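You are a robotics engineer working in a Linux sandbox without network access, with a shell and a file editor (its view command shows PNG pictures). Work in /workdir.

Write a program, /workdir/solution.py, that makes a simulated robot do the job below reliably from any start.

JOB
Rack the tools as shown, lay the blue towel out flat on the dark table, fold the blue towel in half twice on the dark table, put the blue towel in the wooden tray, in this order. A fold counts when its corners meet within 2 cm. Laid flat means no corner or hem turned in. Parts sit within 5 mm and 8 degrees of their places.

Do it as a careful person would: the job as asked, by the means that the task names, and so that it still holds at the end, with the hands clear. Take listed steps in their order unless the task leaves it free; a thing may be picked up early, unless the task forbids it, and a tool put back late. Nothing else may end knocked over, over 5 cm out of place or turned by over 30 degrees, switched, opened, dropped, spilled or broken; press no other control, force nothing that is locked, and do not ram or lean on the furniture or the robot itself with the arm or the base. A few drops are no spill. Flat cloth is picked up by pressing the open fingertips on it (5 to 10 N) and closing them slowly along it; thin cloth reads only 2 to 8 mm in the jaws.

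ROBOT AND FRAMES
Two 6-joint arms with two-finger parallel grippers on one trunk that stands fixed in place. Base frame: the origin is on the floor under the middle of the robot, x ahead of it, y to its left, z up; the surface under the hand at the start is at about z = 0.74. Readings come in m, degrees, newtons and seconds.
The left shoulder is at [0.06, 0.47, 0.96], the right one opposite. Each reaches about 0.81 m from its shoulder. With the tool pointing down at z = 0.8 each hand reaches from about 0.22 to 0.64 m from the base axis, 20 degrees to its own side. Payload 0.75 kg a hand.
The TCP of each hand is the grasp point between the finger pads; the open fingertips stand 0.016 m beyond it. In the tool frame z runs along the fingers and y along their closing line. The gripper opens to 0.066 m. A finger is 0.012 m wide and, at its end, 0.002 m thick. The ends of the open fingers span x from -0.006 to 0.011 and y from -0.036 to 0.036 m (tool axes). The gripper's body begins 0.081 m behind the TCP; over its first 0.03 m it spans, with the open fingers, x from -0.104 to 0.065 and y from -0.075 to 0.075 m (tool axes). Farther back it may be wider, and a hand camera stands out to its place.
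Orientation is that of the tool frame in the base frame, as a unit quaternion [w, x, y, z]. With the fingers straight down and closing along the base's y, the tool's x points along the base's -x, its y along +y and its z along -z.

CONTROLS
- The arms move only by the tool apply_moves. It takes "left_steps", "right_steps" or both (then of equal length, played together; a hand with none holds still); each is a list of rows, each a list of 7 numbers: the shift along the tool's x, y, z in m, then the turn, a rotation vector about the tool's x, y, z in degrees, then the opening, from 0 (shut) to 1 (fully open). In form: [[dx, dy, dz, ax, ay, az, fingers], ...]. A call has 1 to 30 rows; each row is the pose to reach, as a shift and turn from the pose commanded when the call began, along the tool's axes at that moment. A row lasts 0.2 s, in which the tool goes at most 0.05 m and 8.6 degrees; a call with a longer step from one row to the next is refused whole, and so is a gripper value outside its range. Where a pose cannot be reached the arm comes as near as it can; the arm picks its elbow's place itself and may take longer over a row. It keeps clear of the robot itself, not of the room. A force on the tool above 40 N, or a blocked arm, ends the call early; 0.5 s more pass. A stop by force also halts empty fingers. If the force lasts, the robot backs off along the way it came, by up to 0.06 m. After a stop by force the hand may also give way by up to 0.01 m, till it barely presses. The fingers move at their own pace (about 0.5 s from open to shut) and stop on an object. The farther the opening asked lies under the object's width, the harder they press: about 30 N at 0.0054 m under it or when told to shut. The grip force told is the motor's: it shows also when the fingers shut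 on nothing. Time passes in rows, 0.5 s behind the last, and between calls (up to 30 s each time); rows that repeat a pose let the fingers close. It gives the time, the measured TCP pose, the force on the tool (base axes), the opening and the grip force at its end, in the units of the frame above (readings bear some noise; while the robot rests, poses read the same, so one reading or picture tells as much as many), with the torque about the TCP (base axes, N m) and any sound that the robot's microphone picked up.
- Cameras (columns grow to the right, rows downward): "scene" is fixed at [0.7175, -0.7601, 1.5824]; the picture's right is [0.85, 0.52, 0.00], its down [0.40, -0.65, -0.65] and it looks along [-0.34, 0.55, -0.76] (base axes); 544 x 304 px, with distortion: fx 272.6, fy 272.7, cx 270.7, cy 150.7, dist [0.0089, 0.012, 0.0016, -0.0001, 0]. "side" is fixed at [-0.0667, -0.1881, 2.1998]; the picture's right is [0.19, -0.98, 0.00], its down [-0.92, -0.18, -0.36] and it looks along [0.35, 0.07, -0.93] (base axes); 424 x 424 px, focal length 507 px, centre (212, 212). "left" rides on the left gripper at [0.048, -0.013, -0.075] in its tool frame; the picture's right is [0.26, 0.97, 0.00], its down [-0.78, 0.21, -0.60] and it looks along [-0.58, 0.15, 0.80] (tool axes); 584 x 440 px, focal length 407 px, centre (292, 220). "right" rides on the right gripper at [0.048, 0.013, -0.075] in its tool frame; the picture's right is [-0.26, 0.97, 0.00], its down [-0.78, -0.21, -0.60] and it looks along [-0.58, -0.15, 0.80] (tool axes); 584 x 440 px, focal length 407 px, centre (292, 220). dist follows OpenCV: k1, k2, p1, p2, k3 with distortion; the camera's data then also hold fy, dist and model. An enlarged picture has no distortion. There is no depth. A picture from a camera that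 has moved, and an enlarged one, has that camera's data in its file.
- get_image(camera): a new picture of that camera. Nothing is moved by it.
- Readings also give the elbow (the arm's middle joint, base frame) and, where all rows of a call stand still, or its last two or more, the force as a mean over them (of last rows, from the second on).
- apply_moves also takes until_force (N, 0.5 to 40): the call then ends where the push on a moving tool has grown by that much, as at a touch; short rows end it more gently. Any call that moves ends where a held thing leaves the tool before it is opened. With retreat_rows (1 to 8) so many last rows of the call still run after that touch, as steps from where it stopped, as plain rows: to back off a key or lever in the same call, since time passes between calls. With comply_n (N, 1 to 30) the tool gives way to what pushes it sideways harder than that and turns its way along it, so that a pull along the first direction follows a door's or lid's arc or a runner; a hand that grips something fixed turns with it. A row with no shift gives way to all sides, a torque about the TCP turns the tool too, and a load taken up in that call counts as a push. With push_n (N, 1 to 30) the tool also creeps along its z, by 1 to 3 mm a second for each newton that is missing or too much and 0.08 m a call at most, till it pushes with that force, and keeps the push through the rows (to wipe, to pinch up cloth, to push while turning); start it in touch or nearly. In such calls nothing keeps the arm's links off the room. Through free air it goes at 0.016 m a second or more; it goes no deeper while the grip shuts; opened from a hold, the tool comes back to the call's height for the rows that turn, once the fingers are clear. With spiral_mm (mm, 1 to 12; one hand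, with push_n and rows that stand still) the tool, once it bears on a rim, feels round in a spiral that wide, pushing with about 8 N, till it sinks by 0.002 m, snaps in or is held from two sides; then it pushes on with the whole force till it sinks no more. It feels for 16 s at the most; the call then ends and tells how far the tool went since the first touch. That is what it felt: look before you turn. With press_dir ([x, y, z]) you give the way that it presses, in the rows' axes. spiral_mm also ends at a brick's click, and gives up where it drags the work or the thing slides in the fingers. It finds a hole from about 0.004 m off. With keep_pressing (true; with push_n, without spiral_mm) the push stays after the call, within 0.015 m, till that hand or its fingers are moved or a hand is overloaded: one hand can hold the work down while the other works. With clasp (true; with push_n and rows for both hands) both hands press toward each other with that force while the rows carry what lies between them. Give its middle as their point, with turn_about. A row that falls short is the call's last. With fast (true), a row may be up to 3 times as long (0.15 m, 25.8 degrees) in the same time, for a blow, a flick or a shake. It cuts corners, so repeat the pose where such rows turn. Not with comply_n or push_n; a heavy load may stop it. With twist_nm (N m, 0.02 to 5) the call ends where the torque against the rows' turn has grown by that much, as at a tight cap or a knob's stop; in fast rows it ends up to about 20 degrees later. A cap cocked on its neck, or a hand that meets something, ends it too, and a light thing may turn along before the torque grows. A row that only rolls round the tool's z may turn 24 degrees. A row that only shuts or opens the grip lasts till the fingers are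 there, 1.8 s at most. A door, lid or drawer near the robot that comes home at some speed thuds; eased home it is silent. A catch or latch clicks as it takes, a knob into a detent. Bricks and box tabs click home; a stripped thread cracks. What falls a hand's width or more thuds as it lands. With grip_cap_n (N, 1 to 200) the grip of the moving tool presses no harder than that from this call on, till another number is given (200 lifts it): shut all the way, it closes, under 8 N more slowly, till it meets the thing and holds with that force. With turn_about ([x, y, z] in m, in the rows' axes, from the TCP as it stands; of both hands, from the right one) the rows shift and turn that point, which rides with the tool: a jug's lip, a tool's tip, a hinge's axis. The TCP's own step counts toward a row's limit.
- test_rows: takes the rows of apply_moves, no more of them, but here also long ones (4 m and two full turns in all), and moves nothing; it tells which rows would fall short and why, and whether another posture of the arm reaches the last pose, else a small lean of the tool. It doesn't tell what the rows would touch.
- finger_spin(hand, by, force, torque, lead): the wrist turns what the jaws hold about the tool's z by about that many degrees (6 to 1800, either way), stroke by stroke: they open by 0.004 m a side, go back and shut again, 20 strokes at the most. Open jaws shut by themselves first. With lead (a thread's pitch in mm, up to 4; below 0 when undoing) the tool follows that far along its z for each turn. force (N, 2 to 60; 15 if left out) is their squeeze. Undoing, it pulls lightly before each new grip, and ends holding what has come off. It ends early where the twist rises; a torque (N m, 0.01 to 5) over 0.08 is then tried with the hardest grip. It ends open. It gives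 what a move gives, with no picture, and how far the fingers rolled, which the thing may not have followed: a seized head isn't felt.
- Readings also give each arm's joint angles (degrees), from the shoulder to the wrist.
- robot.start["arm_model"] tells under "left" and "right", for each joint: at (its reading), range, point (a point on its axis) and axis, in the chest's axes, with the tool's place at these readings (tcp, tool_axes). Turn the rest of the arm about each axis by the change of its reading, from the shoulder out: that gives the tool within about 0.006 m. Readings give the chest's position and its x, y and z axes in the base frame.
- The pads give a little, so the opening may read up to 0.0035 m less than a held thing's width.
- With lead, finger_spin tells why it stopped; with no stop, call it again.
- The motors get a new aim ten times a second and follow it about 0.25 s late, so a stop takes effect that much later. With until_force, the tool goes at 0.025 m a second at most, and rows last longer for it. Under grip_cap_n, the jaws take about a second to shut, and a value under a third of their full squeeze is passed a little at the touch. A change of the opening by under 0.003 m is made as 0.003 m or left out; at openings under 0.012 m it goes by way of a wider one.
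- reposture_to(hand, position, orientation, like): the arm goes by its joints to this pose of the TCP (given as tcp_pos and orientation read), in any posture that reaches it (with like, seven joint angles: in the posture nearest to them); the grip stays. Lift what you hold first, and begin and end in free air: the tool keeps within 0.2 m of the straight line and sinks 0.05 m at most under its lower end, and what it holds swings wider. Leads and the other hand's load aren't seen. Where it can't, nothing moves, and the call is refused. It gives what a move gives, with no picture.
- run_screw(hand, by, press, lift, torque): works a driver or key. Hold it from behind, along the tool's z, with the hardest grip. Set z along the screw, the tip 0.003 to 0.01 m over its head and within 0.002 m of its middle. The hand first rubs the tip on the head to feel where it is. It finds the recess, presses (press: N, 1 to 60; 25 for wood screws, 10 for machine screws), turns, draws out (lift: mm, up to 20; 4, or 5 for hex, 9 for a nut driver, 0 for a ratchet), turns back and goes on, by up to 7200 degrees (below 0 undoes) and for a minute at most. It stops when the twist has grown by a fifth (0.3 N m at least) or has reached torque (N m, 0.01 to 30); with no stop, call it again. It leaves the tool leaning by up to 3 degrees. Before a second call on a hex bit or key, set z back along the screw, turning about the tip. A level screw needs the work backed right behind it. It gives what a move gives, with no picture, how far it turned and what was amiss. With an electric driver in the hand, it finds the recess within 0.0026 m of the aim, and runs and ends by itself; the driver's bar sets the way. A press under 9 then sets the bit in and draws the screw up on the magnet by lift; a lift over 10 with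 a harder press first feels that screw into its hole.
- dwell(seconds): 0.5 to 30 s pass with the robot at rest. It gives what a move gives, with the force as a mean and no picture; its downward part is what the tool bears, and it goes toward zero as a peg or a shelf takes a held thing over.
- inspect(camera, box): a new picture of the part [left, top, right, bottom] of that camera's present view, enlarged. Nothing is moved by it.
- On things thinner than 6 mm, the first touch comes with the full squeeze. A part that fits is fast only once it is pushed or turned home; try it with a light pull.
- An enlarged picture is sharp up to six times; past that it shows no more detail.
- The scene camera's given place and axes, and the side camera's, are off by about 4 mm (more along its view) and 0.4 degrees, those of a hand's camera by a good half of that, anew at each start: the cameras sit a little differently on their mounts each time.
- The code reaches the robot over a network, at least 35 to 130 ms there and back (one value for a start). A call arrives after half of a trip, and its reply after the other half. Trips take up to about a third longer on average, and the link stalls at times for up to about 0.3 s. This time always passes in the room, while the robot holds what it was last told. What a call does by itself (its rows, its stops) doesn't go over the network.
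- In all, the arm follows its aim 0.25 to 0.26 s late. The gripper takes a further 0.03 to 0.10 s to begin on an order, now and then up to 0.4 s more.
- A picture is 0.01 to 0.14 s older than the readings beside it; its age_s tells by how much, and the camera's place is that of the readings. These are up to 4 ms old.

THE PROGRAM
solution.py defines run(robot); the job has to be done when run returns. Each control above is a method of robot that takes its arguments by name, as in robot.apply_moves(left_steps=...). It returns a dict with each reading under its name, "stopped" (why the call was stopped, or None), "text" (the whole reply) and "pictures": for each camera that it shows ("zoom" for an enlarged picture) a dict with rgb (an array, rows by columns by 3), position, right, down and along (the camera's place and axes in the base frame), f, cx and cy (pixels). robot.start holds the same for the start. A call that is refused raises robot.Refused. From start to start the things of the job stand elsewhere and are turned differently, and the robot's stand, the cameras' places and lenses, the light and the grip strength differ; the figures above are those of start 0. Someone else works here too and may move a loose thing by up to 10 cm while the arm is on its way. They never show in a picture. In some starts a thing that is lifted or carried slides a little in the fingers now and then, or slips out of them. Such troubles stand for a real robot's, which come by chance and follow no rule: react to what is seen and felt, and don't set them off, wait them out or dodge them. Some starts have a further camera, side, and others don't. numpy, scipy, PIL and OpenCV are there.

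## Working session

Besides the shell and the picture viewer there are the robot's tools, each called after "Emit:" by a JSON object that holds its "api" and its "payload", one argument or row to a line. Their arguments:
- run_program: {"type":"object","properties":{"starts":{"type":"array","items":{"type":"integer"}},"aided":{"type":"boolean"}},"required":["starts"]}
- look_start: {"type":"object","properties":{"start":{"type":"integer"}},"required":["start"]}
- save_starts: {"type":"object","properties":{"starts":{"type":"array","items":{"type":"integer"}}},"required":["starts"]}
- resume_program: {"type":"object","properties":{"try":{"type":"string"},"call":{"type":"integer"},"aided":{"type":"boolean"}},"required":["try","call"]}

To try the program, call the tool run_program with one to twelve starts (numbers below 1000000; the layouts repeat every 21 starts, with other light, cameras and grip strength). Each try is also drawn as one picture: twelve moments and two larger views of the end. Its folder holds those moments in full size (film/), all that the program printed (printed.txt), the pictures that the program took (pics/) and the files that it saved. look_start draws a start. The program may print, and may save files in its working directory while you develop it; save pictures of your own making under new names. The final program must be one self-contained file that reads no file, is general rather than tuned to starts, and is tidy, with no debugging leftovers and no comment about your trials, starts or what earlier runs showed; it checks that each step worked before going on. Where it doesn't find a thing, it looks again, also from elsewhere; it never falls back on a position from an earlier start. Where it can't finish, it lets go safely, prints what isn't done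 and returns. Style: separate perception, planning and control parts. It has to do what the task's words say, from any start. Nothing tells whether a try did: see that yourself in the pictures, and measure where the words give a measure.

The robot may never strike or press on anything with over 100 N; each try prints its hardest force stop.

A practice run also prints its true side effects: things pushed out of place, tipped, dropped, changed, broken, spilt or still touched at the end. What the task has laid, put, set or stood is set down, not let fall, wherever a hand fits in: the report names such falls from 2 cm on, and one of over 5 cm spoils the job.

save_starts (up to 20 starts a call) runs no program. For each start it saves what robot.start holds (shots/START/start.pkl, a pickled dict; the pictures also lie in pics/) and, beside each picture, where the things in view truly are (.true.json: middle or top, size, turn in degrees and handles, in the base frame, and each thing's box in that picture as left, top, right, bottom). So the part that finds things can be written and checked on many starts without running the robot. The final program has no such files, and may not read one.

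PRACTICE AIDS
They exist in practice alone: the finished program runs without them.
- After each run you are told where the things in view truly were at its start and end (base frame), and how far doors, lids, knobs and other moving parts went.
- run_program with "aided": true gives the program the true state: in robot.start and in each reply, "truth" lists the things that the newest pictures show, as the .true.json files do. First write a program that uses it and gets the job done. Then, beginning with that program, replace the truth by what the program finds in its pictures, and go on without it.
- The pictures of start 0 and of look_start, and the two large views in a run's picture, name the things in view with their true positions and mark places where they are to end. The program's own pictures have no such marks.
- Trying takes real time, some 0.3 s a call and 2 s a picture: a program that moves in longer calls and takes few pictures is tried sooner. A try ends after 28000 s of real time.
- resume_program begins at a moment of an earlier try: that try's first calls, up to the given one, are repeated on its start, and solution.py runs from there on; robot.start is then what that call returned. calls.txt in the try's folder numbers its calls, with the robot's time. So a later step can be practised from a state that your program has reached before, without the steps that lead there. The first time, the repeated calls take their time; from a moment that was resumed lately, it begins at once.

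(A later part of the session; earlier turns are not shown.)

```bash
cd /workdir; cat src/e_towel_sight.py src/p_survey.py
```

```text
# ======================================================================================
# Perception: the towel
# ======================================================================================

TOWEL_LONG, TOWEL_SHORT = 0.365, 0.265
TOWEL_DIAGONAL = float(np.hypot(TOWEL_LONG, TOWEL_SHORT))
FLAT_SIZE = np.array([0.379, 0.279])  # of the flat towel's outline in a map
FOLDED_SIZES = {1: np.array([0.379, 0.142]), 2: np.array([0.187, 0.142])}  # likewise, after so many true folds
FOLDED_SPARE = {1: np.array([0.010, 0.005]), 2: np.array([0.006, 0.006])}  # by how much these may be exceeded
CLOTH_Z = TABLE_Z + 0.002
ROUGH = 2.0  # the flaw of a hem's end that is no true corner


def disc(radius):
    return cv2.getStructuringElement(cv2.MORPH_ELLIPSE, (2 * int(round(radius)) + 1,) * 2)


def largest_part(mask):
    labels, count = ndimage.label(mask)
    return labels == 1 + np.argmax(np.bincount(labels.ravel())[1:]) if count else mask > 0


def warmth(view):
    """Logarithm of red over blue at each pixel."""
    rgb = cv2.GaussianBlur(view.rgb.astype(np.float32), (0, 0), 0.6) + 8.0
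    return np.log(rgb[..., 0] / rgb[..., 2])


def blue_part(view):
    rgb = cv2.GaussianBlur(view.rgb.astype(np.float32), (0, 0), 1.0)
    blue = (warmth(view) < -0.1) & (rgb[..., 2] > rgb[..., 1]) & (rgb[..., 2] > 35)
    return cv2.morphologyEx(blue.astype(np.uint8), cv2.MORPH_OPEN, disc(1))


def cloth_part(view, distance):
    """Pixels of the towel where it lies about so far off against the table, and how white each pixel is (0 to 1)."""
    per_metre = view.K[0, 0] / distance
    blue, warm = blue_part(view), warmth(view)
    body = cv2.morphologyEx(blue, cv2.MORPH_CLOSE, disc(0.008 * per_metre))
    near = cv2.dilate(body, disc(0.010 * per_metre))
    stripes = (cv2.erode(body - blue, disc(1)) & view.clear) > 0
    ground = ((cv2.dilate(near, disc(0.015 * per_metre)) - near) & view.clear) > 0
    if stripes.sum() < 20 or ground.sum() < 20:
        return body, np.zeros_like(warm)
    white = np.median(warm[stripes])
    pale = warm < (white + np.median(warm[ground])) / 2
    darkest = cv2.erode(cv2.GaussianBlur(warm, (0, 0), 1.0), disc(0.009 * per_metre))
    return (cv2.morphologyEx(body | (near & pale), cv2.MORPH_OPEN, disc(1)),
            np.clip((warm - darkest) / np.maximum(white - darkest, 0.08), 0.0, 1.0))


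def way_to_stripe(views, place, way):
    """How far along the way from this place the nearest white stripe lies; None if none shows."""
    steps = np.arange(-0.05, 0.05, 0.0005)
    spots = at_height(place + steps[:, None, None] * way + np.linspace(-0.008, 0.012, 6)[:, None] * across(way), CLOTH_Z)
    view = max(views, key=lambda v: v.sees(spots).mean())
    profile = view.sample(warmth(view), view.project(spots)[0]).mean(1)
    ridge = ndimage.gaussian_filter1d(profile, 5.0) - ndimage.gaussian_filter1d(profile, 25.0)
    best = np.argmax(ridge * (np.abs(steps) < 0.021))
    return steps[best] if view.sees(spots[max(best - 20, 0):best + 20]).mean() > 0.9 and abs(steps[best]) < 0.02 else None


Tip = namedtuple("Tip", "place inward angle")
Corner = namedtuple("Corner", "place inward long_edge flaw")
Hem = namedtuple("Hem", "ends length")
Rectangle = namedtuple("Rectangle", "centre axes size")


class TowelMap:
    """The towel's outline on the table, from one or more views."""

    def __init__(self, views, z=CLOTH_Z, chart=Chart((0.20, -0.90), (1.0, 0.55), 0.0015)):
        self.views, self.chart = views, chart
        votes, weights = np.zeros((2,) + chart.shape, np.float32)
        self.whiteness, best = np.zeros((2,) + chart.shape, np.float32)
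        places = chart.places()
        for view in views:
            height = view.pose.p[2] - z
            weight = view.coverage(chart, z, 0.5) * (height ** 2 / (height ** 2 + length(places - view.pose.p[:2]) ** 2)) ** 4
            cloth, whiteness = cloth_part(view, 1.15 * height)
            votes += weight * view.flatten(cloth * 255, chart, z) / 255.0
            self.whiteness[weight > best] = view.flatten(whiteness, chart, z)[weight > best]
            best = np.maximum(best, weight)
            weights += weight
        self.seen = weights > 0
        self.mask = ndimage.binary_fill_holes(largest_part(votes > 0.55 * weights))
        self.area = self.mask.sum() * chart.step ** 2
        self.found = self.area > 0.001
        if self.found:
            contour = max(cv2.findContours(self.mask.astype(np.uint8), cv2.RETR_EXTERNAL, cv2.CHAIN_APPROX_NONE)[0], key=len)
            self.outline = chart.place(contour[:, 0, ::-1])
            self.centre = places[self.mask].mean(0)

    def unseen_rim(self):
        """Places next to the outline that no view shows."""
        rim = cv2.dilate(self.mask.astype(np.uint8), disc(5)) > 0
        return self.chart.place(np.argwhere(rim & ~self.seen))

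    def around(self, places, radius=0.03):
        """Within the radius of each place: the share of cloth, the way toward it and the share that is seen."""
        offsets = (np.argwhere(disc(8)) - 8) * radius / 8
        spots = np.asarray(places)[..., None, :] + offsets
        cloth = self.chart.sample(self.mask, spots)
        return cloth.mean(-1), unit(cloth @ offsets), self.chart.sample(self.seen, spots).mean(-1)

    def tips(self):
        """The pointed places of the outline that are in full view, sharpest first."""
        share, inward, seen = self.around(self.outline)
        share = ndimage.gaussian_filter1d(share, 1.5, mode="wrap")
        peaks = (share == ndimage.minimum_filter1d(share, int(0.04 / self.chart.step), mode="wrap")) & (share < 0.42) & (seen > 0.8)
        return sorted((Tip(self.outline[i], inward[i], 360.0 * share[i]) for i in np.flatnonzero(peaks)), key=lambda c: c.angle)

    def tip_near(self, place, reach):
        return min((c for c in self.tips() if length(c.place - place) < reach), key=lambda c: length(c.place - place), default=None)

    def stripes_near(self, place):
        """The direction of the stripes on the cloth round this place."""
        chart = Chart.around(place, 0.045, 0.001)
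        inside = cv2.erode((self.chart.sample(self.mask, chart.places()) > 0.9).astype(np.uint8), disc(3))
        total = 0j
        for view in self.views:
            shade = cv2.GaussianBlur(view.flatten(warmth(view), chart, CLOTH_Z), (0, 0), 1.0)
            slope = np.gradient(shade, axis=0) + 1j * np.gradient(shade, axis=1)
            total += (slope ** 2)[(inside & cv2.erode(view.coverage(chart).astype(np.uint8), disc(3))) > 0].sum()
        return across(direction(np.degrees(np.angle(total)) / 2))

    def corner(self, tip):
        """The tip as a corner of the towel. Its flaw is under 1 if it looks like a true one that lies flat."""
        first = np.argmin(length(self.outline - tip.place))
        middles, edges, crooked = [], [], []
        for step in (1, -1):
            run = self.outline[(first + step * np.arange(45)) % len(self.outline)]
            run = run[np.abs(length(run - tip.place) - 0.029) < 0.021]
            if len(run) < 5:
                return Corner(tip.place, tip.inward, across(tip.inward), np.inf)
            middles.append(run.mean(0))
            edge = np.linalg.svd(run - middles[-1])[2][0]
            edges.append(edge * np.sign(edge @ (middles[-1] - tip.place)))
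            crooked.append(np.std(run @ across(edge)))
        normals = across(np.array(edges))
        meeting = np.linalg.lstsq(normals, (normals * middles).sum(1), rcond=None)[0]
        stripes = self.stripes_near(tip.place + 0.035 * tip.inward)
        skew = np.abs(normals @ stripes)
        flaws = (abs(edges[0] @ edges[1]) / 0.3, skew.min() / 0.25, length(meeting - tip.place) / 0.008, max(crooked) / 0.0018)
        return Corner(meeting if flaws[2] < 1 else tip.place, unit(edges[0] + edges[1]), edges[np.argmin(skew)], max(flaws))

    def corners(self):
        return [self.corner(tip) for tip in self.tips()]

    def stripes_follow(self, start, end):
        """The share of this line on which the stripes run along it."""
        chart = Chart(np.minimum(start, end) - 0.04, np.maximum(start, end) + 0.04, 0.002)
        shade = ndimage.gaussian_filter(self.chart.sample(self.whiteness, chart.places()), 1.0)
        slope = (np.gradient(shade, axis=0) + 1j * np.gradient(shade, axis=1)) / complex(*across(unit(end - start)))
        grain = ndimage.gaussian_filter(slope ** 2 * ndimage.binary_erosion(self.chart.sample(self.mask, chart.places()) > 0.5, disc(2)), 5.0)
        return np.mean(chart.sample(np.cos(np.angle(grain)) * (grain != 0), np.linspace(start, end, 20)) > 0.7)

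    def rough_end(self, tip, way, inward):
        """A corner that stands for this crumpled tip, where a long edge ends that runs this way with the cloth inward of it."""
        along, depth = np.array([way, inward]) @ (self.outline - tip).T
        beside = depth[(np.abs(along + 0.022) < 0.006) & (np.abs(depth) < 0.05)]
        return Corner(tip + inward * (beside.min() - 0.004 if len(beside) else 0.0), unit(inward - way), -way, ROUGH)

    def hems_from_corners(self):
        """Long edges that lie uppermost all the way from a true corner to another tip."""
        hems = []
        for corner, end in permutations(self.corners(), 2):
            way, span = unit(end.place - corner.place), length(end.place - corner.place)
            if corner.flaw <= min(1.6, end.flaw) and 0.27 < span < TOWEL_LONG + 0.03 and corner.long_edge @ way > 0.9:
                inward = across(way) * np.sign(across(way) @ corner.inward)
                if self.stripes_follow(corner.place + 0.035 * (inward + way), end.place + 0.025 * inward - 0.08 * way) > 0.6:
                    true = end.flaw < 1.3 and end.long_edge @ way < -0.9 and end.inward @ inward > 0
                    hems.append(Hem([corner, end if true else self.rough_end(end.place, way, inward)], span))
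        return hems

    def hems_on_outline(self):
        """The stretches of the outline where a long edge lies open: a stripe runs along it at a set depth."""
        rim = ndimage.gaussian_filter1d(self.outline, 2.0, axis=0, mode="wrap")
        along = unit(np.roll(rim, -5, 0) - np.roll(rim, 5, 0))
        inward = across(along) * np.sign(self.chart.sample(self.mask, rim + 0.006 * across(along)).mean() - 0.5)
        depths = np.arange(0.001, 0.028, 0.001)
        white = self.chart.sample(self.whiteness, rim[:, None] + depths[:, None] * inward[:, None]) > 0.5
        deepest = (white * depths).max(1)
        corners = [c for c in self.corners() if c.flaw < 1.3]
        hems = []
        for low, high in ((0.0015, 0.008), (0.0095, 0.018)):
            good = ndimage.median_filter((deepest > low) & (deepest < high), 25, mode="wrap")
            order = np.roll(np.arange(len(rim)), -np.argmin(good))
            for (part,) in ndimage.find_objects(ndimage.label(good[order])[0]):
                run = order[part]
                if len(run) < 60:
                    continue
                ends = []
                for piece in (run[:24], run[:-25:-1]):
                    edge = unit(rim[piece[-1]] - rim[piece[6]])
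                    rough = Corner(rim[piece[0]], unit(edge + unit(inward[piece[6:]].mean(0))), edge, ROUGH)
                    ends.append(next((c for c in corners if length(c.place - rough.place) < 0.035 and c.long_edge @ edge > 0.9), rough))
                line = np.concatenate([[ends[0].place], rim[run[20:-20:10]], [ends[1].place]])
                hems.append(Hem(ends, length(np.diff(line, axis=0)).sum()))
        return hems

    def gaps(self, places):
        """How far these places are from the outline."""
        return length(np.asarray(places)[..., None, :] - self.outline).min(-1)

    def misfit(self, size):
        """How far the outline is from being a rectangle of this size, the longer side first."""
        box = self.rectangle()
        return max(np.abs(box.size - size).max(), self.gaps(box.centre + (square_rim(21) * box.size) @ box.axes).max())

    def share(self):
        """How much of the flat towel's area shows."""
        return self.area / FLAT_SIZE.prod()

    def unevenness(self):
        """Under 1 if the whole towel shows, with straight edges and four square corners."""
        return max((1.0 - self.share()) / 0.045, self.misfit(FLAT_SIZE) / 0.0155)

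    def is_folded(self, times, leeway):
        """Whether the outline is that of the towel folded so many times with its corners on each other."""
        excess = self.rectangle().size - FOLDED_SIZES[times]
        return (excess < FOLDED_SPARE[times] + leeway).all() and self.misfit(FOLDED_SIZES[times]) < 0.012 + leeway

    def lies_in(self, box):
        return (np.abs((self.outline - box.centre) @ box.axes.T) < box.size / 2 + 0.004).all()

    def outer_corner(self, way):
        return self.outline[np.argmax(self.outline @ way)]

    def middle_line(self, place, way):
        """The middle of the cloth on the line through this place."""
        steps = np.arange(-0.25, 0.25, 0.001)
        line = place + steps[:, None] * way
        cloth = self.chart.sample(self.mask, line[:, None] + np.linspace(-0.015, 0.015, 7)[:, None] * across(way)).mean(1)
        return cloth @ line / cloth.sum()

    def edge_from(self, place, way):
        """Where the cloth ends on the way from this place."""
        steps = np.arange(0.0005, 0.1, 0.001)
        return place + way * 0.001 * self.chart.sample(self.mask, place + steps[:, None] * way).sum()

    def middle_from_stripe(self, way):
        """How far along the way the towel's middle line lies from the stripe next to it."""
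        found = [way_to_stripe(self.views, self.middle_line(self.centre + side * across(way), way), way) for side in np.linspace(-0.1, 0.1, 7)]
        return np.clip(-np.median([step for step in found if step is not None] or 0.0), -0.004, 0.004)

    def rectangle(self):
        """The smallest rectangle round the outline; its first axis is the longer one."""
        centre, size, angle = cv2.minAreaRect(self.outline.astype(np.float32))
        if size[0] < size[1]:
            size, angle = size[::-1], angle + 90.0
        return Rectangle(np.array(centre), turn(2, angle)[:2, :2].T, np.array(size))


# ======================================================================================
# Control: first look round
# ======================================================================================

# Views for the calibration and the first search: spot on the table (y toward the hand's own
# side), yaw (toward that side), pitch, distance and lean.
SURVEY = (((0.46, 0.06), -55.0, 32.0, 0.42, 0.0),
          ((0.47, 0.16), -100.0, 18.0, 0.38, 10.0),
          ((0.42, 0.36), -120.0, 12.0, 0.38, -10.0),
          ((0.58, 0.26), -25.0, 28.0, 0.40, 12.0),
          ((0.38, 0.22), -20.0, 2.0, 0.34, -12.0),
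          ((0.45, 0.44), 35.0, 15.0, 0.38, 0.0),
          ((0.55, 0.46), 0.0, 26.0, 0.40, -12.0),
          ((0.38, 0.50), -15.0, 10.0, 0.42, 0.0),
          ((0.38, 0.48), -85.0, 10.0, 0.42, 0.0))


def survey(body):
    """Look over the table with both hands and calibrate the arms on those views."""
    views = []
    for (x, y), yaw, pitch, distance, lean in SURVEY:
        goals = {hand: model.inverse(model.looking_at((x, SIDE[hand] * y, TABLE_Z), SIDE[hand] * yaw, pitch, distance, SIDE[hand] * lean))
                 for hand, model in body.models.items()}
        body.glide(goals, hold=2, grips=dict.fromkeys(HANDS, MAX_OPENING))
        views += [body.look(hand) for hand in HANDS]
    matches = calibrate(body.models, views)
    body.room.wall_y = free_width(views)
    return views, matches


# Where on the table each thing is sought at first, as two corners, and the least fit by which it counts as seen.
TOOL_AREA = ((0.27, -0.15), (0.72, 0.66))
AREAS = dict(dict.fromkeys(SHAPES, TOOL_AREA), leaflet=((0.60, -0.20), (0.95, 0.60)), tray=((0.30, -0.65), (0.72, -0.05)))
LEAST_FIT = dict(dict.fromkeys(SHAPES, 0.5), stand=0.7, strainer=0.42, spoon=0.28)


class Things:
    """Where the rigid things are, as last seen; the room's solids follow."""

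    def __init__(self, body):
        self.body, self.poses = body, {}

    def put(self, name, pose):
        self.poses[name] = pose
        self.body.room.solids[name] = solids_of(SHAPES[name], pose)

    def forget(self, name):
        self.poses.pop(name, None)
        self.body.room.solids.pop(name, None)

    def view_of(self, target, distance, pitch=15.0, avoid=(), hands=HANDS, subject=None):
        """A view from the nearer hand that can take it, or None."""
        for hand in sorted(hands, key=lambda hand: length(target - self.body.models[hand].shoulder)):
            planner = self.body.planners[hand]
            goal = planner.viewpoint(target, distance, pitch, avoid=avoid, subject=subject)
            if goal is not None:
                self.body.travel({hand: goal}, hold=2, grips=None if len(planner.load) else {hand: MAX_OPENING})
                return self.body.look(hand)
        return None

    def seek(self, name, views, area):
        """Whether the views show the thing standing in that area; if so, its pose is noted."""
        taken = [solid for other, solids in self.body.room.solids.items() if other != name for solid in solids]
        found = find(SHAPES[name], views, *area, taken)
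        note('seek', name, found and (round(found.fit, 2), found.pose.p))  #DEV
        if found is None or found.fit < LEAST_FIT[name]:
            return False
        self.put(name, found.pose)
        return True

    def search(self, names, views):
        """Find these things in the views, and look for the missing ones from further places. Returns those not found."""
        missing = [name for name in names if not self.seek(name, views, AREAS[name])]
        for pitch, along, out in product((25.0, 8.0), (0.75, 0.5, 0.25), (0.15, 0.7)):
            if not missing:
                break
            low, high = np.array(AREAS[missing[0]])
            view = self.view_of(at_height(low + (out, along) * (high - low), TABLE_Z), 0.36, pitch)
            views = views + [view] * (view is not None)
            missing = [name for name in missing if not (view and any(self.seek(name, some, AREAS[name]) for some in ([view], views)))]
        return missing

    def sight_again(self, name):
        """Whether the thing is found by a new look: at its last place, round that, or anywhere."""
        if name not in self.poses:
            return not self.search([name], [])
        view = self.view_of(self.poses[name].p, 0.36, 10.0)
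        found = view and align_standing(SHAPES[name], self.poses[name], [view], 0.003)
        note('again', name, found and round(found.fit, 2))  #DEV
        if not found or found.fit < LEAST_FIT[name]:
            return self.relocate(name, self.poses[name].p)
        self.put(name, found.pose)
        return True

    def relocate(self, name, near, height=0.0):
        """Whether a thing that is not where it was is found again: round this place at first, else anywhere."""
        self.forget(name)
        self.body.room.solids[name] = [Solid(near, TABLE_Z + max(SHAPES[name].height, height), radius=0.1 + SHAPES[name].reach)]
        views = []
        for pitch in (12.0, 28.0):
            view = self.view_of(at_height(near, TABLE_Z), 0.36, pitch, [view.pose.p for view in views])
            views += [view] * (view is not None)
        return (bool(views) and self.seek(name, views, (near[:2] - 0.14, near[:2] + 0.14))) or not self.search([name], views)
```

```bash
cd /workdir; cat src/q_rack.py src/i_rack_plan.py
```

```text
# ======================================================================================
# Control: racking the tools
# ======================================================================================

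# Shifts from a seat's estimated place at which a part is tried, one after the other.
SEAT_SEARCH = 0.0025 * direction(np.arange(6) * 144.0)


class Hold:
    """A part in a hand. Its pose in the tool frame follows the changes that the hand's pictures show."""

    def __init__(self, name, hand, held, origin, view):
        self.name, self.hand, self.held, self.origin = name, hand, held, origin
        self.shape, self.pivot = SHAPES[name], PARTS[name].pivot
        self.seen = align_held(self.shape, held, self.pivot, view, 0.0015)

    def update(self, view):
        before = self.seen.pose
        unmoved = fit_of(self.shape, within(view.tool, before), [view])
        starts = [(0.0, 0.001)] + [(drop, 0.003) for drop in (0.0, 0.007, 0.014, 0.021) if unmoved < 0.75 * self.seen.fit]
        found = max((align_held(self.shape, Pose(before.p - drop * view.tool.R[2], before.R), self.pivot, view, slide) for drop, slide in starts),
                    key=lambda found: found.fit)
        self.log = '%.2f %.2f %.2f' % (self.seen.fit, unmoved, found.fit)  #DEV
        if found.fit > max(unmoved + 0.12, 0.7 * self.seen.fit):
            R = found.pose.R @ before.R.T
            self.held, self.seen = within(Pose(found.pose.p - R @ before.p, R), self.held), found


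class Racking:
    """Brings the parts to their seats one by one."""

    def __init__(self, body, things):
        self.body, self.arms, self.planners = body, body.arms, body.planners
        self.things, self.poses = things, things.poses
        self.racked = []
        self.rests = {hand: arm.command for hand, arm in self.arms.items()}
        self.worker = self.watch_box = None

    def check_grip(self, hand, name):
        if not 0.55 * PARTS[name].width < self.arms[hand].width < PARTS[name].width + 0.006:
            raise Slip

    def hover(self, hand, tool, opening):
        self.body.travel({hand: self.body.models[hand].inverse(tool)}, hold=2, grips={hand: opening}, gap=0.02,
                         opening=max(opening, self.arms[hand].width))

    def rise(self, hand, height):
        """Go plumb up, as far as the joints allow of this height."""
        arm = self.arms[hand]
        ease = arm.model.ease(arm.model.straight(arm.joints, raised(arm.pose, height)))
        self.body.steer({hand: raised(arm.pose, height * np.cumprod(ease[1:] > min(ease[0], 0.0) - 1.0).mean())})

    def sight(self, name, view, shift):
        """Note the standing thing's place afresh from this view."""
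        found = align_standing(SHAPES[name], self.poses[name], [view], shift)
        note('sight', name, round(found.fit, 2), (found.pose.p - self.poses[name].p) * 1e3)  #DEV
        if found.fit < LEAST_FIT[name]:
            raise Slip
        self.things.put(name, found.pose)

    def look_past(self, hold, update=True):
        """A view from the hand, with its part marked as blocking it; first see how that lies in the fingers now."""
        self.check_grip(hold.hand, hold.name)
        view = self.body.look(hold.hand)
        if update and PARTS[hold.name].free_axis == 2:
            was = hold.held  #DEV
            hold.update(view)
            now = hold.held; note('held', hold.log, *(() if now is was else (((now.p + now.R @ hold.pivot - was.p - was.R @ hold.pivot) * 1e3).round(1), to_rotvec(now.R @ was.R.T).round(1), told(self.body, hold.name, within(view.tool, now)))))  #DEV
        self.planners[hold.hand].load = load_of(hold.name, hold.held)
        view.hide(outline_of(hold.shape, within(view.tool, hold.held)), 3)
        return view

    def pick(self, name, move):
        """Take the part from where it stands, and lift it."""
        hand, part, arm = move.hand, PARTS[name], self.arms[move.hand]

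        def grasp():
            return tool_for(name, self.poses[name], move.held, move.spin)

        self.hover(hand, raised(grasp(), HOVER + 0.01), opening_for(name, PICK_SPARE))
        self.sight(name, self.body.look(hand), 0.004)
        entry = TIP_LENGTH - (move.held.p + move.held.R @ part.pivot)[2] + SHAPES[name].height - part.pivot[2] + 0.002
        self.body.steer({hand: raised(grasp(), entry + 0.016)})
        self.sight(name, self.body.look(hand), 0.002)
        self.body.home_in(hand, raised(grasp(), entry), (arm.width - part.width) / 4)
        if self.body.sink(hand, grasp(), 4.5)[0] > 0.004:
            self.rise(hand, HOVER)
            raise Slip
        self.body.set_grips({hand: part.width + 0.002}, grip_cap_n=NO_CAP)
        self.body.set_grips({hand: 0.0})
        self.check_grip(hand, name)
        held = relative(arm.pose, self.poses[name])
        hold = Hold(name, hand, Pose(held.p - [0.0, (held.p + held.R @ part.pivot)[1], 0.0], held.R), self.poses[name], self.body.look(hand))
        note('gripped %.4f fit %.2f' % (arm.width, hold.seen.fit), ((hold.seen.pose.p + hold.seen.pose.R @ part.pivot - hold.held.p - hold.held.R @ part.pivot) * 1e3).round(1), told(self.body, name, within(arm.pose, hold.held)))  #DEV
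        self.things.forget(name)
        if name == "spoon":
            self.body.room.solids.setdefault("spoon rest", [Solid(hold.origin.p, TABLE_Z + REST_TOP, (0.05, 0.016), bearing(hold.origin.R[:, 0]))])
        self.rise(hand, HOVER)
        self.look_past(hold)
        return hold

    def move_stand(self, pose):
        """Note a new place of the stand, with what is in it."""
        before = self.poses["stand"]
        for name in ["stand"] + self.racked:
            self.things.put(name, within(pose, relative(before, self.poses[name])))

    def follow_stand(self, view):
        """Note the stand's place afresh if the view shows it clearly. Returns False if it is plainly not there."""
        for name in self.racked:
            view.hide(outline_of(SHAPES[name], self.poses[name]), 3)
        shown = view.sees(outline_of(SHAPES["stand"], self.poses["stand"])).sum()
        found = align_standing(SHAPES["stand"], self.poses["stand"], [view], 0.0012)
        note('stand %.2f %d' % (found.fit, shown), ((found.pose.p - self.poses['stand'].p) * 1e3).round(1), told(self.body, 'stand', found.pose))  #DEV
        if found.fit > 0.6 and shown > 15:
            self.move_stand(found.pose)
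        return found.fit > 0.3 or shown < 60

    def find_stand(self):
        """Look for the stand round its last place."""
        group = {name: self.poses[name] for name in ["stand"] + self.racked}
        for name in self.racked:
            self.things.forget(name)
        found = self.things.relocate("stand", group["stand"].p, 0.16 * bool(self.racked)) and self.poses["stand"]
        self.poses.update(group)
        self.move_stand(found or group["stand"])

    def side_view(self, name):
        """An enlarged view of the part's seat from the idle hand; None if that cannot see it."""
        hand, rim = OTHER[self.worker], raised(seat_of(name, self.poses), PARTS[name].depth).p
        if self.watch_box is None:
            view = self.things.view_of(rim, 0.26, 55.0, hands=[hand], subject=below(name) + ("stand",))
            if view is None:
                return None
            self.watch_box = view.box_round(rim + 0.01 * UP, 0.06)
        view = self.body.look(hand, self.watch_box)
        for other in set(self.racked) - set(below(name)):
            if length((self.poses[other].p - view.pose.p)[:2]) < length((rim - view.pose.p)[:2]):
                view.hide(outline_of(SHAPES[other], self.poses[other]), 3)
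        return view

    def back_off(self, hold, on_rim):
        """Lift a part that does not go in. Returns whether it was seen how far off it stood, and its hold put right by that."""
        name, arm, part = hold.name, self.arms[hold.hand], PARTS[hold.name]
        tool, touching = arm.pose, on_rim and part.free_axis == 2 and self.side_view(name)
        seat = seat_of(name, self.poses)
        self.rise(hold.hand, seat.p[2] + part.depth + 0.033 - within(tool, hold.held).p[2])
        self.look_past(hold)
        if not touching:
            return False
        clear = self.side_view(name)
        clear.hide(outline_of(hold.shape, within(arm.pose, hold.held)), 6)
        support = align_end(SHAPES[part.support], self.poses[part.support], clear, top=True)
        skew = seat_of(name, {part.support: support.pose}).p - seat.p
        expected = within(tool, hold.held)
        hide_edges_of(touching, clear)
        foot = align_end(hold.shape, Pose(at_height(expected.p + skew, seat.p[2] + part.depth), expected.R), touching, top=False)
        note('SIDE %.2f %.2f' % (support.fit, foot.fit), 'skew', (skew * 1e3).round(1), 'off', ((foot.pose.p - skew - seat.p) * 1e3).round(1), 'was', ((expected.p - seat.p) * 1e3).round(1))  #DEV
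        if min(support.fit, foot.fit) < 0.28:
            return False
        hold.held = relative(tool, Pose(foot.pose.p - skew, expected.R))
        return True

    def insert(self, hold):
        """Bring the held part over its seat, and down into it. Returns whether it has gone home."""
        name, hand, part = hold.name, hold.hand, PARTS[hold.name]

        def home(shift=(0.0, 0.0)):
            seat = seat_of(name, self.poses)
            return tool_for(name, Pose(seat.p + at_height(shift, 0.0), seat.R), hold.held, spin)

        for _ in range(3):
            spin = placing_spin(self.planners[hand], name, seat_of(name, self.poses), hold.held)[0]
            self.hover(hand, raised(home(), part.depth + 0.033), 0.0)
            if self.follow_stand(self.look_past(hold)):
                break
            self.find_stand()
        self.body.steer({hand: raised(home(), part.depth + 0.018)})
        self.follow_stand(self.look_past(hold, update=False))
        seen, self.watch_box = True, None
        for count, shift in enumerate(SEAT_SEARCH):
            shift = shift * (0.3 if seen else 1.0) * (count > seen)
            if VAR.get('skew') and not count: shift = np.array(VAR['skew'])  #DEV
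            self.body.home_in(hand, raised(home(shift), part.depth), 0.0008)
            self.check_grip(hand, name)
            self.body.look(hand); note('above', offset(self.body, name))  #DEV
            left, click = self.body.sink(hand, home(shift), 4.0 + 3.0 * count * part.clicks + 2.0 * (part.free_axis != 2), 0.01)
            if part.clicks and not click and left < 0.6 * part.depth:
                left, click = self.body.sink(hand, home(shift), min(18.0 + 5.0 * count, 28.0), 0.008)
            self.body.look(hand); note('in %.1f' % (left * 1e3), click, offset(self.body, name))  #DEV
            if click or (not part.clicks and left < 0.45 * min(part.depth, 0.011)):
                return True
            seen = self.back_off(hold, abs(left - part.depth) < 0.005)
        return False

    def put_back(self, hold, pose, spin):
        """Stand the held part where it was taken from."""
        tool = tool_for(hold.name, pose, hold.held, spin)
        self.hover(hold.hand, raised(tool, HOVER), 0.0)
        self.body.steer({hold.hand: raised(tool, 0.008)})
        self.body.sink(hold.hand, tool, 3.0, 0.02)
        self.body.set_grips({hold.hand: PARTS[hold.name].width + 0.003}, 4)
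        self.let_go(hold.hand, hold.name)

    def stand_back(self, hand):
        if np.abs(self.arms[hand].command - self.rests[hand]).max() > 2.0:
            self.body.travel({hand: self.rests[hand]})

    def let_go(self, hand, name):
        self.planners[hand].load = np.zeros((0, 4))
        self.body.set_grips({hand: opening_for(name, 0.005)})
        self.rise(hand, HOVER + 0.01)

    def is_seated(self, name, hand):
        """Whether the part shows at its seat, from where the hand is or else from a better place."""
        self.things.put(name, seat_of(name, self.poses))
        self.racked.append(name)
        for pitch in (None, 10.0, 25.0)[PARTS[name].free_axis != 2:]:
            view = self.body.look(hand) if pitch is None else self.things.view_of(self.poses[name].p, 0.24, pitch)
            if view is None:
                continue
            shown = Slice(SHAPES[name], TABLE_Z + STAND_TOP - self.poses[name].p[2], 1.0)
            found = align_standing(shown, self.poses[name], [view], 0.002)
            if pitch is not None:
                self.follow_stand(view)
            off = found.pose.p - seat_of(name, self.poses).p
            note('check %.2f' % found.fit, (off @ self.poses['stand'].R * 1e3).round(1), told(self.body, name, found.pose), 'SEAT', seated(self.body, name))  #DEV
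            if found.fit > 0.8 * LEAST_FIT[name] and length(off) < 0.006:
                self.things.put(name, found.pose)
                return True
        self.racked.remove(name)
        return False

    def try_move(self, name, move):
        """Whether the part is in its seat after this move."""
        note('== RACK', name, move.hand, move.spin, round(move.cost, 1), 'tilt %.0f' % np.degrees(np.arccos(-move.held.R[2, 2])))  #DEV
        self.worker = move.hand
        self.stand_back(OTHER[move.hand])
        try:
            hold = self.pick(name, move)
            if self.insert(hold):
                self.let_go(move.hand, name)
                return self.is_seated(name, move.hand)
            self.stand_back(OTHER[move.hand])
            self.put_back(hold, hold.origin, move.spin)
        except Slip:
            note('SLIP', traceback.format_exc().split('\n')[-5].strip(), self.arms[move.hand].width, self.body.robot.truth.get(NAMES[name]))  #DEV
            self.planners[move.hand].load = np.zeros((0, 4))
        return False

    def rack(self, name):
        """Bring the part to its seat."""
        for _ in range(5):
            if name not in self.poses and self.things.search([name], []):
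                raise Trouble("the %s is not found" % name)
            move = plan_move(self.planners, name, self.poses[name], seat_of(name, self.poses))
            if move and self.try_move(name, move):
                return
            self.things.relocate(name, self.poses[name].p if name in self.poses else self.arms[move.hand].pose.p)
        raise Trouble("the %s cannot be brought to its place" % name)

# ======================================================================================
# Planning: taking and placing the tools
# ======================================================================================

# How a part is held: its pivot (own frame) lies on the tool's z, so far beyond the TCP, the first choice being the safer.
# It may turn about the free axis.
# It ends on its support, with its origin so high over that one's, after going down by the depth from where it first fits in.
Part = namedtuple("Part", "pivot beyond width free_axis support height depth clicks")
PARTS = {  # in the leaflet's order
    "shaker": Part((0.0, 0.0, 0.093), (-0.004, 0.004), 0.060, 2, "stand", HOLE_FLOOR, STAND_TOP - HOLE_FLOOR, False),
    "strainer": Part((0.0, 0.0, 0.0425), (0.009,), 0.031, 2, "shaker", 0.090, 0.008, True),
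    "cap": Part((0.0, 0.0, 0.0135), (0.009,), 0.035, 2, "strainer", 0.0345, 0.0135, True),
    "jigger": Part((0.0, 0.0, 0.069), (0.0, 0.011), 0.043, 2, "stand", HOLE_FLOOR, STAND_TOP - HOLE_FLOOR, False),
    "muddler": Part((0.0, 0.0, 0.137), (0.0,), 0.025, 2, "stand", HOLE_FLOOR, STAND_TOP - HOLE_FLOOR, False),
    "spoon": Part((0.004, 0.0, SHAFT_Z), (0.011,), SHAFT_WIDTH, 0, "stand", FORK_SADDLE - REST_TOP, FORK_TOP - FORK_SADDLE, False),
}
STACK = ("stand", "shaker", "strainer", "cap")
HOVER = 0.045
PICK_SPARE = 0.009  # between each open finger and the part
IMPOSSIBLE = 1000.0  # a cost

Move = namedtuple("Move", "hand held spin cost")


def seat_of(name, poses):
    """Where the part is to end, given where its support is."""
    part = PARTS[name]
    support = poses[part.support]
    place = HOLES[name][:2] if name in HOLES else (0.0, FORK_Y if name == "spoon" else 0.0)
    return within(support, Pose(at_height(place, part.height), np.eye(3)))


def opening_for(name, spare):
    return min(PARTS[name].width + 2 * spare, MAX_OPENING)


def tool_for(name, pose, held, spin):
    """The tool pose at which the part, held so, has this pose but for the spin about its free axis."""
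    part = PARTS[name]
    R = pose.R @ turn(part.free_axis, spin) @ held.R.T
    return Pose(pose.p + pose.R @ part.pivot - R @ (held.p + held.R @ part.pivot), R)


def load_of(name, held):
    """Balls in the tool frame that cover the held part."""
    shape = SHAPES[name]
    if PARTS[name].free_axis == 2:
        balls = np.array([(0.0, 0.0, z, shape.radius_at(z) + 0.003) for z in np.linspace(0.008, shape.height - 0.008, 6)])
    else:
        balls = np.array([(x, 0.0, SHAFT_Z, 0.012) for x in np.linspace(-0.085, 0.085, 9)])
    return np.column_stack([held.p + balls[:, :3] @ held.R.T, balls[:, 3]])


def ways_to_hold(name):
    """Poses that the part may have in the tool frame, each with a cost."""
    part = PARTS[name]
    for (rank, beyond), tilt, flip in product(enumerate(part.beyond), np.arange(-24.0, 55.0, 6.0), (0.0,) if part.free_axis == 2 else (0.0, 180.0)):
        R = attitude(flip, tilt).T
        yield Pose(beyond * UP - R @ part.pivot, R), abs(tilt) / 20 + 2.0 * rank


def best_spin(planner, name, pose, held, spare):
    """The spin at which the hand has most room and ease at the pose and over it, and its cost."""
    spins = np.arange(-180.0, 180.0, 7.5) if PARTS[name].free_axis == 2 else np.arange(-15.0, 16.0, 3.0)
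    tools = tool_for(name, pose, held, spins)
    heights = np.linspace(0.0, HOVER + 0.005, 3)[:, None, None]
    q, ease = planner.usable(Pose(tools.p + heights * UP, np.broadcast_to(tools.R, (3,) + tools.R.shape)))
    gap = planner.clearance(q, opening_for(name, spare), below(name), touch_table=True, other=False, loaded=False).min(0)
    ease, bend = ease.min(0), planner.model.bend(q).min(0)
    cost = (np.maximum(0.018 - gap, 0.0) / 0.008) ** 2 + (np.maximum(50.0 - bend, 0.0) / 15) ** 2
    cost += 0.15 * np.maximum(12.0 - ease, 0.0) + np.abs(q[0, :, 5]) / 200 + (spins / 10) ** 2 * (PARTS[name].free_axis != 2)
    lack = np.maximum(1000.0 * (0.002 - gap), -ease)
    cost += np.where(lack > 0.0, IMPOSSIBLE * (1.0 + lack), 0.0)
    return spins[np.argmin(cost)], cost.min()


def below(name):
    """The part and what it is stacked on: the hand comes close to these by design."""
    return STACK[1:STACK.index(name) + 1] if name in STACK else (name,)


def placing_spin(planner, name, seat, held):
    return best_spin(planner, name, seat, held, 0.005)


def plan_move(planners, name, start, seat):
    """The best way for one hand to bring the part from its start to the seat; None if there is none."""
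    moves = []
    for (hand, planner), (held, cost) in product(planners.items(), ways_to_hold(name)):
        placing = placing_spin(planner, name, seat, held)[1]
        if placing < IMPOSSIBLE:
            spin, picking = best_spin(planner, name, start, held, PICK_SPARE)
            moves.append(Move(hand, held, spin, cost + placing + picking))
    return min((move for move in moves if move.cost < IMPOSSIBLE), key=lambda move: move.cost, default=None)
```

```bash
cd /workdir; sed -n 243,262p src/r_towel.py; cat tools/csmoke.py; cat tools/fk.py; cat tools/o.sh tools/last.sh; cat runs/066*/o.txt | cut -c1-220
```

```text
    def pull_in(self, towel, centre):
        """Drag the towel that hangs over the table's edge onto the table."""
        corners = {hand: towel.outer_corner([1.0, SIDE[hand]]) for hand in HANDS}
        self.pin(corners, (centre[0] + TOWEL_SHORT / 2 - min(corner[0] for corner in corners.values())) * AHEAD)
        self.drag(corners, centre)

    def lay_backward(self, hang, centre):
        """Draw the cloth down toward the robot till the held hem hangs over the table's edge, and drag it back by its far corners.

        One hand at a time changes over, so that the towel cannot slide off.
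        """
        start, free = plan_run(self.planners, self.room, centre[1]), hang.drop + 0.018
        end = TABLE_FRONT - (0.015 if start > 0.515 else 0.035)
        self.bring(hang, ((start, centre[1]), free + 0.03), speed=0.15, hold=4)
        note('hung', start, corners_now(self))  #DEV
        run = ((start - 0.03, free + 0.008), (start - 0.11, free - 0.028), (start - 0.16, free - 0.065), (end + 0.02, 0.035), (end, 0.02))
        self.bring(hang, *[((x, centre[1]), height) for x, height in run])
        note('edge', corners_now(self), [(self.arms[h].fingertip * 1e3).round() for h in hang.yaws])  #DEV
        corners = {}
import sys,os,time,traceback
from fake import Fake
from lay import things
import numpy as np
src=open('/workdir/solution.py').read()
for n in map(int,sys.argv[1:]) if len(sys.argv)>1 else range(21):
    d=f'/tmp/smoke_start{n}';os.makedirs(d,exist_ok=True);os.chdir(d)
    g={'__name__':'sol'};exec(compile(src,'solution.py','exec'),g);globals().update({k:v for k,v in g.items() if k not in ('__name__','sys','os','src','n')})
    g['VAR'].update(inset=.011,tent=.022,over=.009,draw=.025,firm=1.2,bite=.046);g['TowelMap0']=g['TowelMap'];g["told"]=g["corners"]=g['spread_of']=g['corners_now']=lambda *r:'';g['way_to_stripe']=lambda *a:None
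    class Syn(TowelMap):
        def __init__(s,c,size,ang):
            s.chart=chart=Chart((0.20,-0.90),(1.0,0.55),0.0015);P=chart.places();s.ax=turn(2,ang)[:2,:2].T;L=(P-c)@s.ax.T;s.views=[]
            s.mask=(np.abs(L)<np.array(size)/2).all(-1)&(P[...,0]>.258);s.seen=np.ones(chart.shape,bool);s.whiteness=((L[...,1]%.044)<.01)*1.*s.mask
            s.area=s.mask.sum()*chart.step**2;s.found=True;s.outline=chart.place(max(cv2.findContours(s.mask.astype(np.uint8),cv2.RETR_EXTERNAL,cv2.CHAIN_APPROX_NONE)[0],key=len)[:,0,::-1]);s.centre=P[s.mask].mean(0)
        def stripes_near(s,p): return s.ax[0]
    class Blind:
        def __init__(s,*a): pass
        found=True;outline=np.array([[.47,0]])
        def edge_from(s,p,w): return p+.03*w
        def outer_corner(s,w): return np.array([.47,c[1]+w[1]*.185])
    g['TowelMap']=Blind
    F=Fake(n);b=Body(F);T=things(n%21);T.update(things(n%21+21) if n%21<19 else {});X=Things(b);b.room.wall_y=T['dark tableT']['top'][1]+.74
    for k in ('stand','tray','leaflet'):
        t=T.get(NAMES[k])
        if t and 'yaw' in t: X.put(k,Pose(at_height(t['centre'],TABLE_Z),turn(2,t['yaw'])))
    for k in PARTS: X.put(k,seat_of(k,X.poses))
    if 'spoon rest' in T: t=T['spoon rest'];b.room.solids['spoon rest']=[Solid(t['centre'],TABLE_Z+REST_TOP,(.05,.016),t['yaw'])]
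    GAP=[1];play0=b.play
    def play(rows,*a,**k):
        gp=b.planners['left'].gap_to_other(*[rows.get(h,b.arms[h].command[None]) for h in HANDS]).min();GAP[0]=min(GAP[0],gp)
        if gp<.008 and os.environ.get("V"): print(round(gp,3),[x.name for x in traceback.extract_stack()][-6:-1])
        return play0(rows,*a,**k)
    b.play=play
    W=TowelWork(b,X);X.sight_again=lambda n:True;c=plan_spot(b.planners,b.room);pk=plan_packet(b.planners,b.room);e=np.array([.445,c[1]]);out=[n,c.round(3),'crowd %.2f'%b.room.crowding(c[None],np.array([.1325,.1825]),.02)[0],pk.round(2)];S=(.365,.265)
    def far():
        m=Syn(c,S,90);H=[h for h in m.hems_from_corners() if h.ends[0].place[0]>c[0]];m.hems_from_corners=lambda:H;m.hems_on_outline=lambda:[];return W.lay_by_hem(m,c)
    def wing(sg):
        m=Syn(c,S,90);a=np.array([.31,c[1]-sg*.07]);e=np.array([.52,c[1]+sg*.2]);w=unit(e-a);i=across(w)*-sg
        m.hems_from_corners=lambda:[Hem([Corner(a,unit(w+i),w,.5),Corner(e,unit(i-w),-w,2.)],length(e-a))];m.hems_on_outline=lambda:[];return W.lay_by_hem(m,c)
    def dbl():
        tip,way=plan_lane(b.planners,b.room);W.trailing_corner=lambda t,w:Corner(tip+.01*way,way,way,.5);W.lay_doubled(Syn(np.array(T['blue towel']['centre'][:2]),(.17,.14),20),c)
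    def tray(sg): g["PACKET_THICKNESS"]=0;W.into_tray(Syn(pk-[.095,0],(.19,.14),5*sg))
    def cover():
        vs=W.views_round(c);ch=Chart(c-[.15,.2],c+[.15,.2],.004);out.append('cover %.3f'%np.max([v.coverage(ch,.742,.5)>0 for v in vs],0).mean())
    if os.environ.get('COV'):
        for vx,vy,vd,vp,vw in eval(os.environ['COV']):
            g['VAR'].update(vx=vx,vy=vy,vd=vd,vp=vp,vw=vw);W.park(*HANDS);t=F.t
            vs=W.views_round(c);ch=Chart(c-[.16,.21],c+[.16,.21],.02);M=np.array([v.coverage(ch,.742,.5)>0 for v in vs]);print(n,(vx,vy,vd,vp,vw),len(vs),'cover %.3f both %.2f t %.0f'%(M.max(0).mean(),M.min(0).mean(),F.t-t),[v.pose.p.round(2) for v in vs])
            if os.environ.get('V'):
                for r in (M[0]+2*M[-1])[::-1,::-1]: print(''.join('.LR#'[i] for i in r))
        continue
    for name,f in (('map',cover),('dbl',dbl),('w+',lambda:wing(1)),('w-',lambda:wing(-1)),('near',lambda:W.lay_by_hem(Syn(c,S,90),c)),('far',far),('pull',lambda:W.pull_in(Syn(c-[.11,0],S,90),c)),('f1',lambda:W.fold_sheet(Syn(c,S,90),e)),
                   ('f2',lambda:W.fold_strip(Syn(e-.068*AHEAD,(.37,.136),90),pk)),('t+',lambda:tray(1)),('t-',lambda:tray(-1))):
        t=F.t
        if os.environ.get('ONLY') and name not in os.environ['ONLY'].split(): continue
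        try: W.park(*HANDS);GAP[0]=1;r=f();out.append('%s %.0f gap %.0f%s'%(name,F.t-t,GAP[0]*1e3,' FALSE' if r is False else ''))
        except Exception as ex:
            out.append('%s %r@%s'%(name,ex,[x.name for x in traceback.extract_tb(ex.__traceback__)][-3:]));b.set_grips(dict.fromkeys(HANDS,.06))
            if not isinstance(ex,(Slip,Trouble)): traceback.print_exc(limit=-1);sys.exit()
    print(*out,[l.split()[1] for l in open('o.txt') if l.startswith(' way')],flush=True)
import sys,os,traceback
from fake import Fake
import numpy as np
n=int(sys.argv[1]);d=f'/tmp/smoke_start{n}';os.makedirs(d,exist_ok=True);os.chdir(d)
g={'__name__':'sol'};exec(compile(open('/workdir/solution.py').read(),'solution.py','exec'),g)
F=Fake(n%21);g['told']=g['corners']=g['spread_of']=g['corners_now']=lambda *r:'';g['boot']=lambda r:(g['Body'](r),None);g['note']=lambda *a:print(*a)
g['TowelWork'].holds=lambda s,h:s.arms[h].grip==0
try: g['main'](F)
except Exception: print(traceback.format_exc()[-600:])
#!/bin/bash
for r in "$@"; do echo "== $r"; grep -v -E "pressed|matches|^  File|^    |hung${X:+|$X}" /workdir/runs/$r/o.txt | sed -E 's/array\(//g; s/np.float[0-9]+//g; s/ +/ /g; s/([0-9]\.[0-9]{3})[0-9]+/\1/g; s/ pos \[[^]]*\] lag \[[^]]*\]//; s/(place|inward|long_edge|flaw)=//g; s/Corner//g; s/\[ /[/g; s/[(),]//g; s/0\.([0-9])/.\1/g; s/ 74[012]\]/]/g; s/^\[([0-9]+) [0-9]+s\] pinched/~/; s/right/R/g; s/left/L/g' | cut -c1-${W:-170} | awk '/^~/{printf "%s ",$0;next}{print}'; done
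#!/bin/bash
cd /workdir; date; R=$(ls runs | tail -1); W=${W:-260} tools/o.sh $R | head -${N:-24}; cd tools;  rm -f ../view/a.png; python sh.py ${C:-4} ${S:-0.62} $R:${1:-1-99} 2>&1 | tail -3
[0 319s] tray est-true [0. 0. 0.] tilt 0.0/0
[2 324s] 24
[6 328s]   miss [-0.2 -0.7 -0.5] [ 0.3 -0.1 -0.2] F [-2. -2.  6.] 
[7 328s] down w 64.6/0 tip [-29.  -9.   9.] [306 -92 745] [308 -85 743] [307 -88 742] [310 -89 741] open 0.27 D01 8 D23 3 D03 6 D12 3 max 8
[9 330s] step w 47.9/0 tip [-31. -11.   9.] [306 -92 745] [308 -85 743] [307 -88 742] [310 -89 741] open 0.26 D01 8 D23 3 D03 6 D12 3 max 8
[11 331s] step w 41.0/0 tip [-40.  -8.  25.] [307 -92 745] [308 -85 743] [307 -88 742] [310 -89 741] open 0.25 D01 7 D23 3 D03 6 D12 3 max 7
[13 333s] step w 35.0/0 tip [-57.  -6.  36.] [307 -92 745] [308 -85 743] [307 -88 742] [310 -89 741] open 0.22 D01 7 D23 3 D03 6 D12 3 max 7
[15 335s] step w 35.0/0 tip [-59.  -8.  14.] [306 -92 745] [308 -85 743] [307 -88 742] [310 -89 741] open 0.22 D01 8 D23 3 D03 6 D12 3 max 8
[17 336s] step w 13.7/0 tip [-48.  -8.  13.] [304 -92 745] [306 -85 743] [305 -88 742] [309 -89 741] open 0.23 D01 8 D23 4 D03 7 D12 3 max 8
[19 339s] shut w 4.9/19 tip [-48.  -9.  13.] [302 -91 745] [304 -85 743] [303 -88 742] [307 -89 741] open 0.23 D01 7 D23 4 D03 7 D12 3 max 7
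[23 346s] tray 0.0046 [311  16 781] [321  21 783] [320   9 776] [313   1 780] open 0.06 D01 11 D23 11 D03 15 D12 14 max 22
[26 352s] tray [ 305 -167  751] [ 310 -171  750] [ 304 -170  748] [ 300 -174  747] open 0.22 D01 6 D23 6 D03 9 D12 6 max 11
[31 359s] TRAY [0.1918 0.1453] [ 304 -169  751] [ 310 -171  750] [ 304 -170  748] [ 300 -174  747] open 0.27 D01 6 D23 6 D03 8 D12 6 max 11
```

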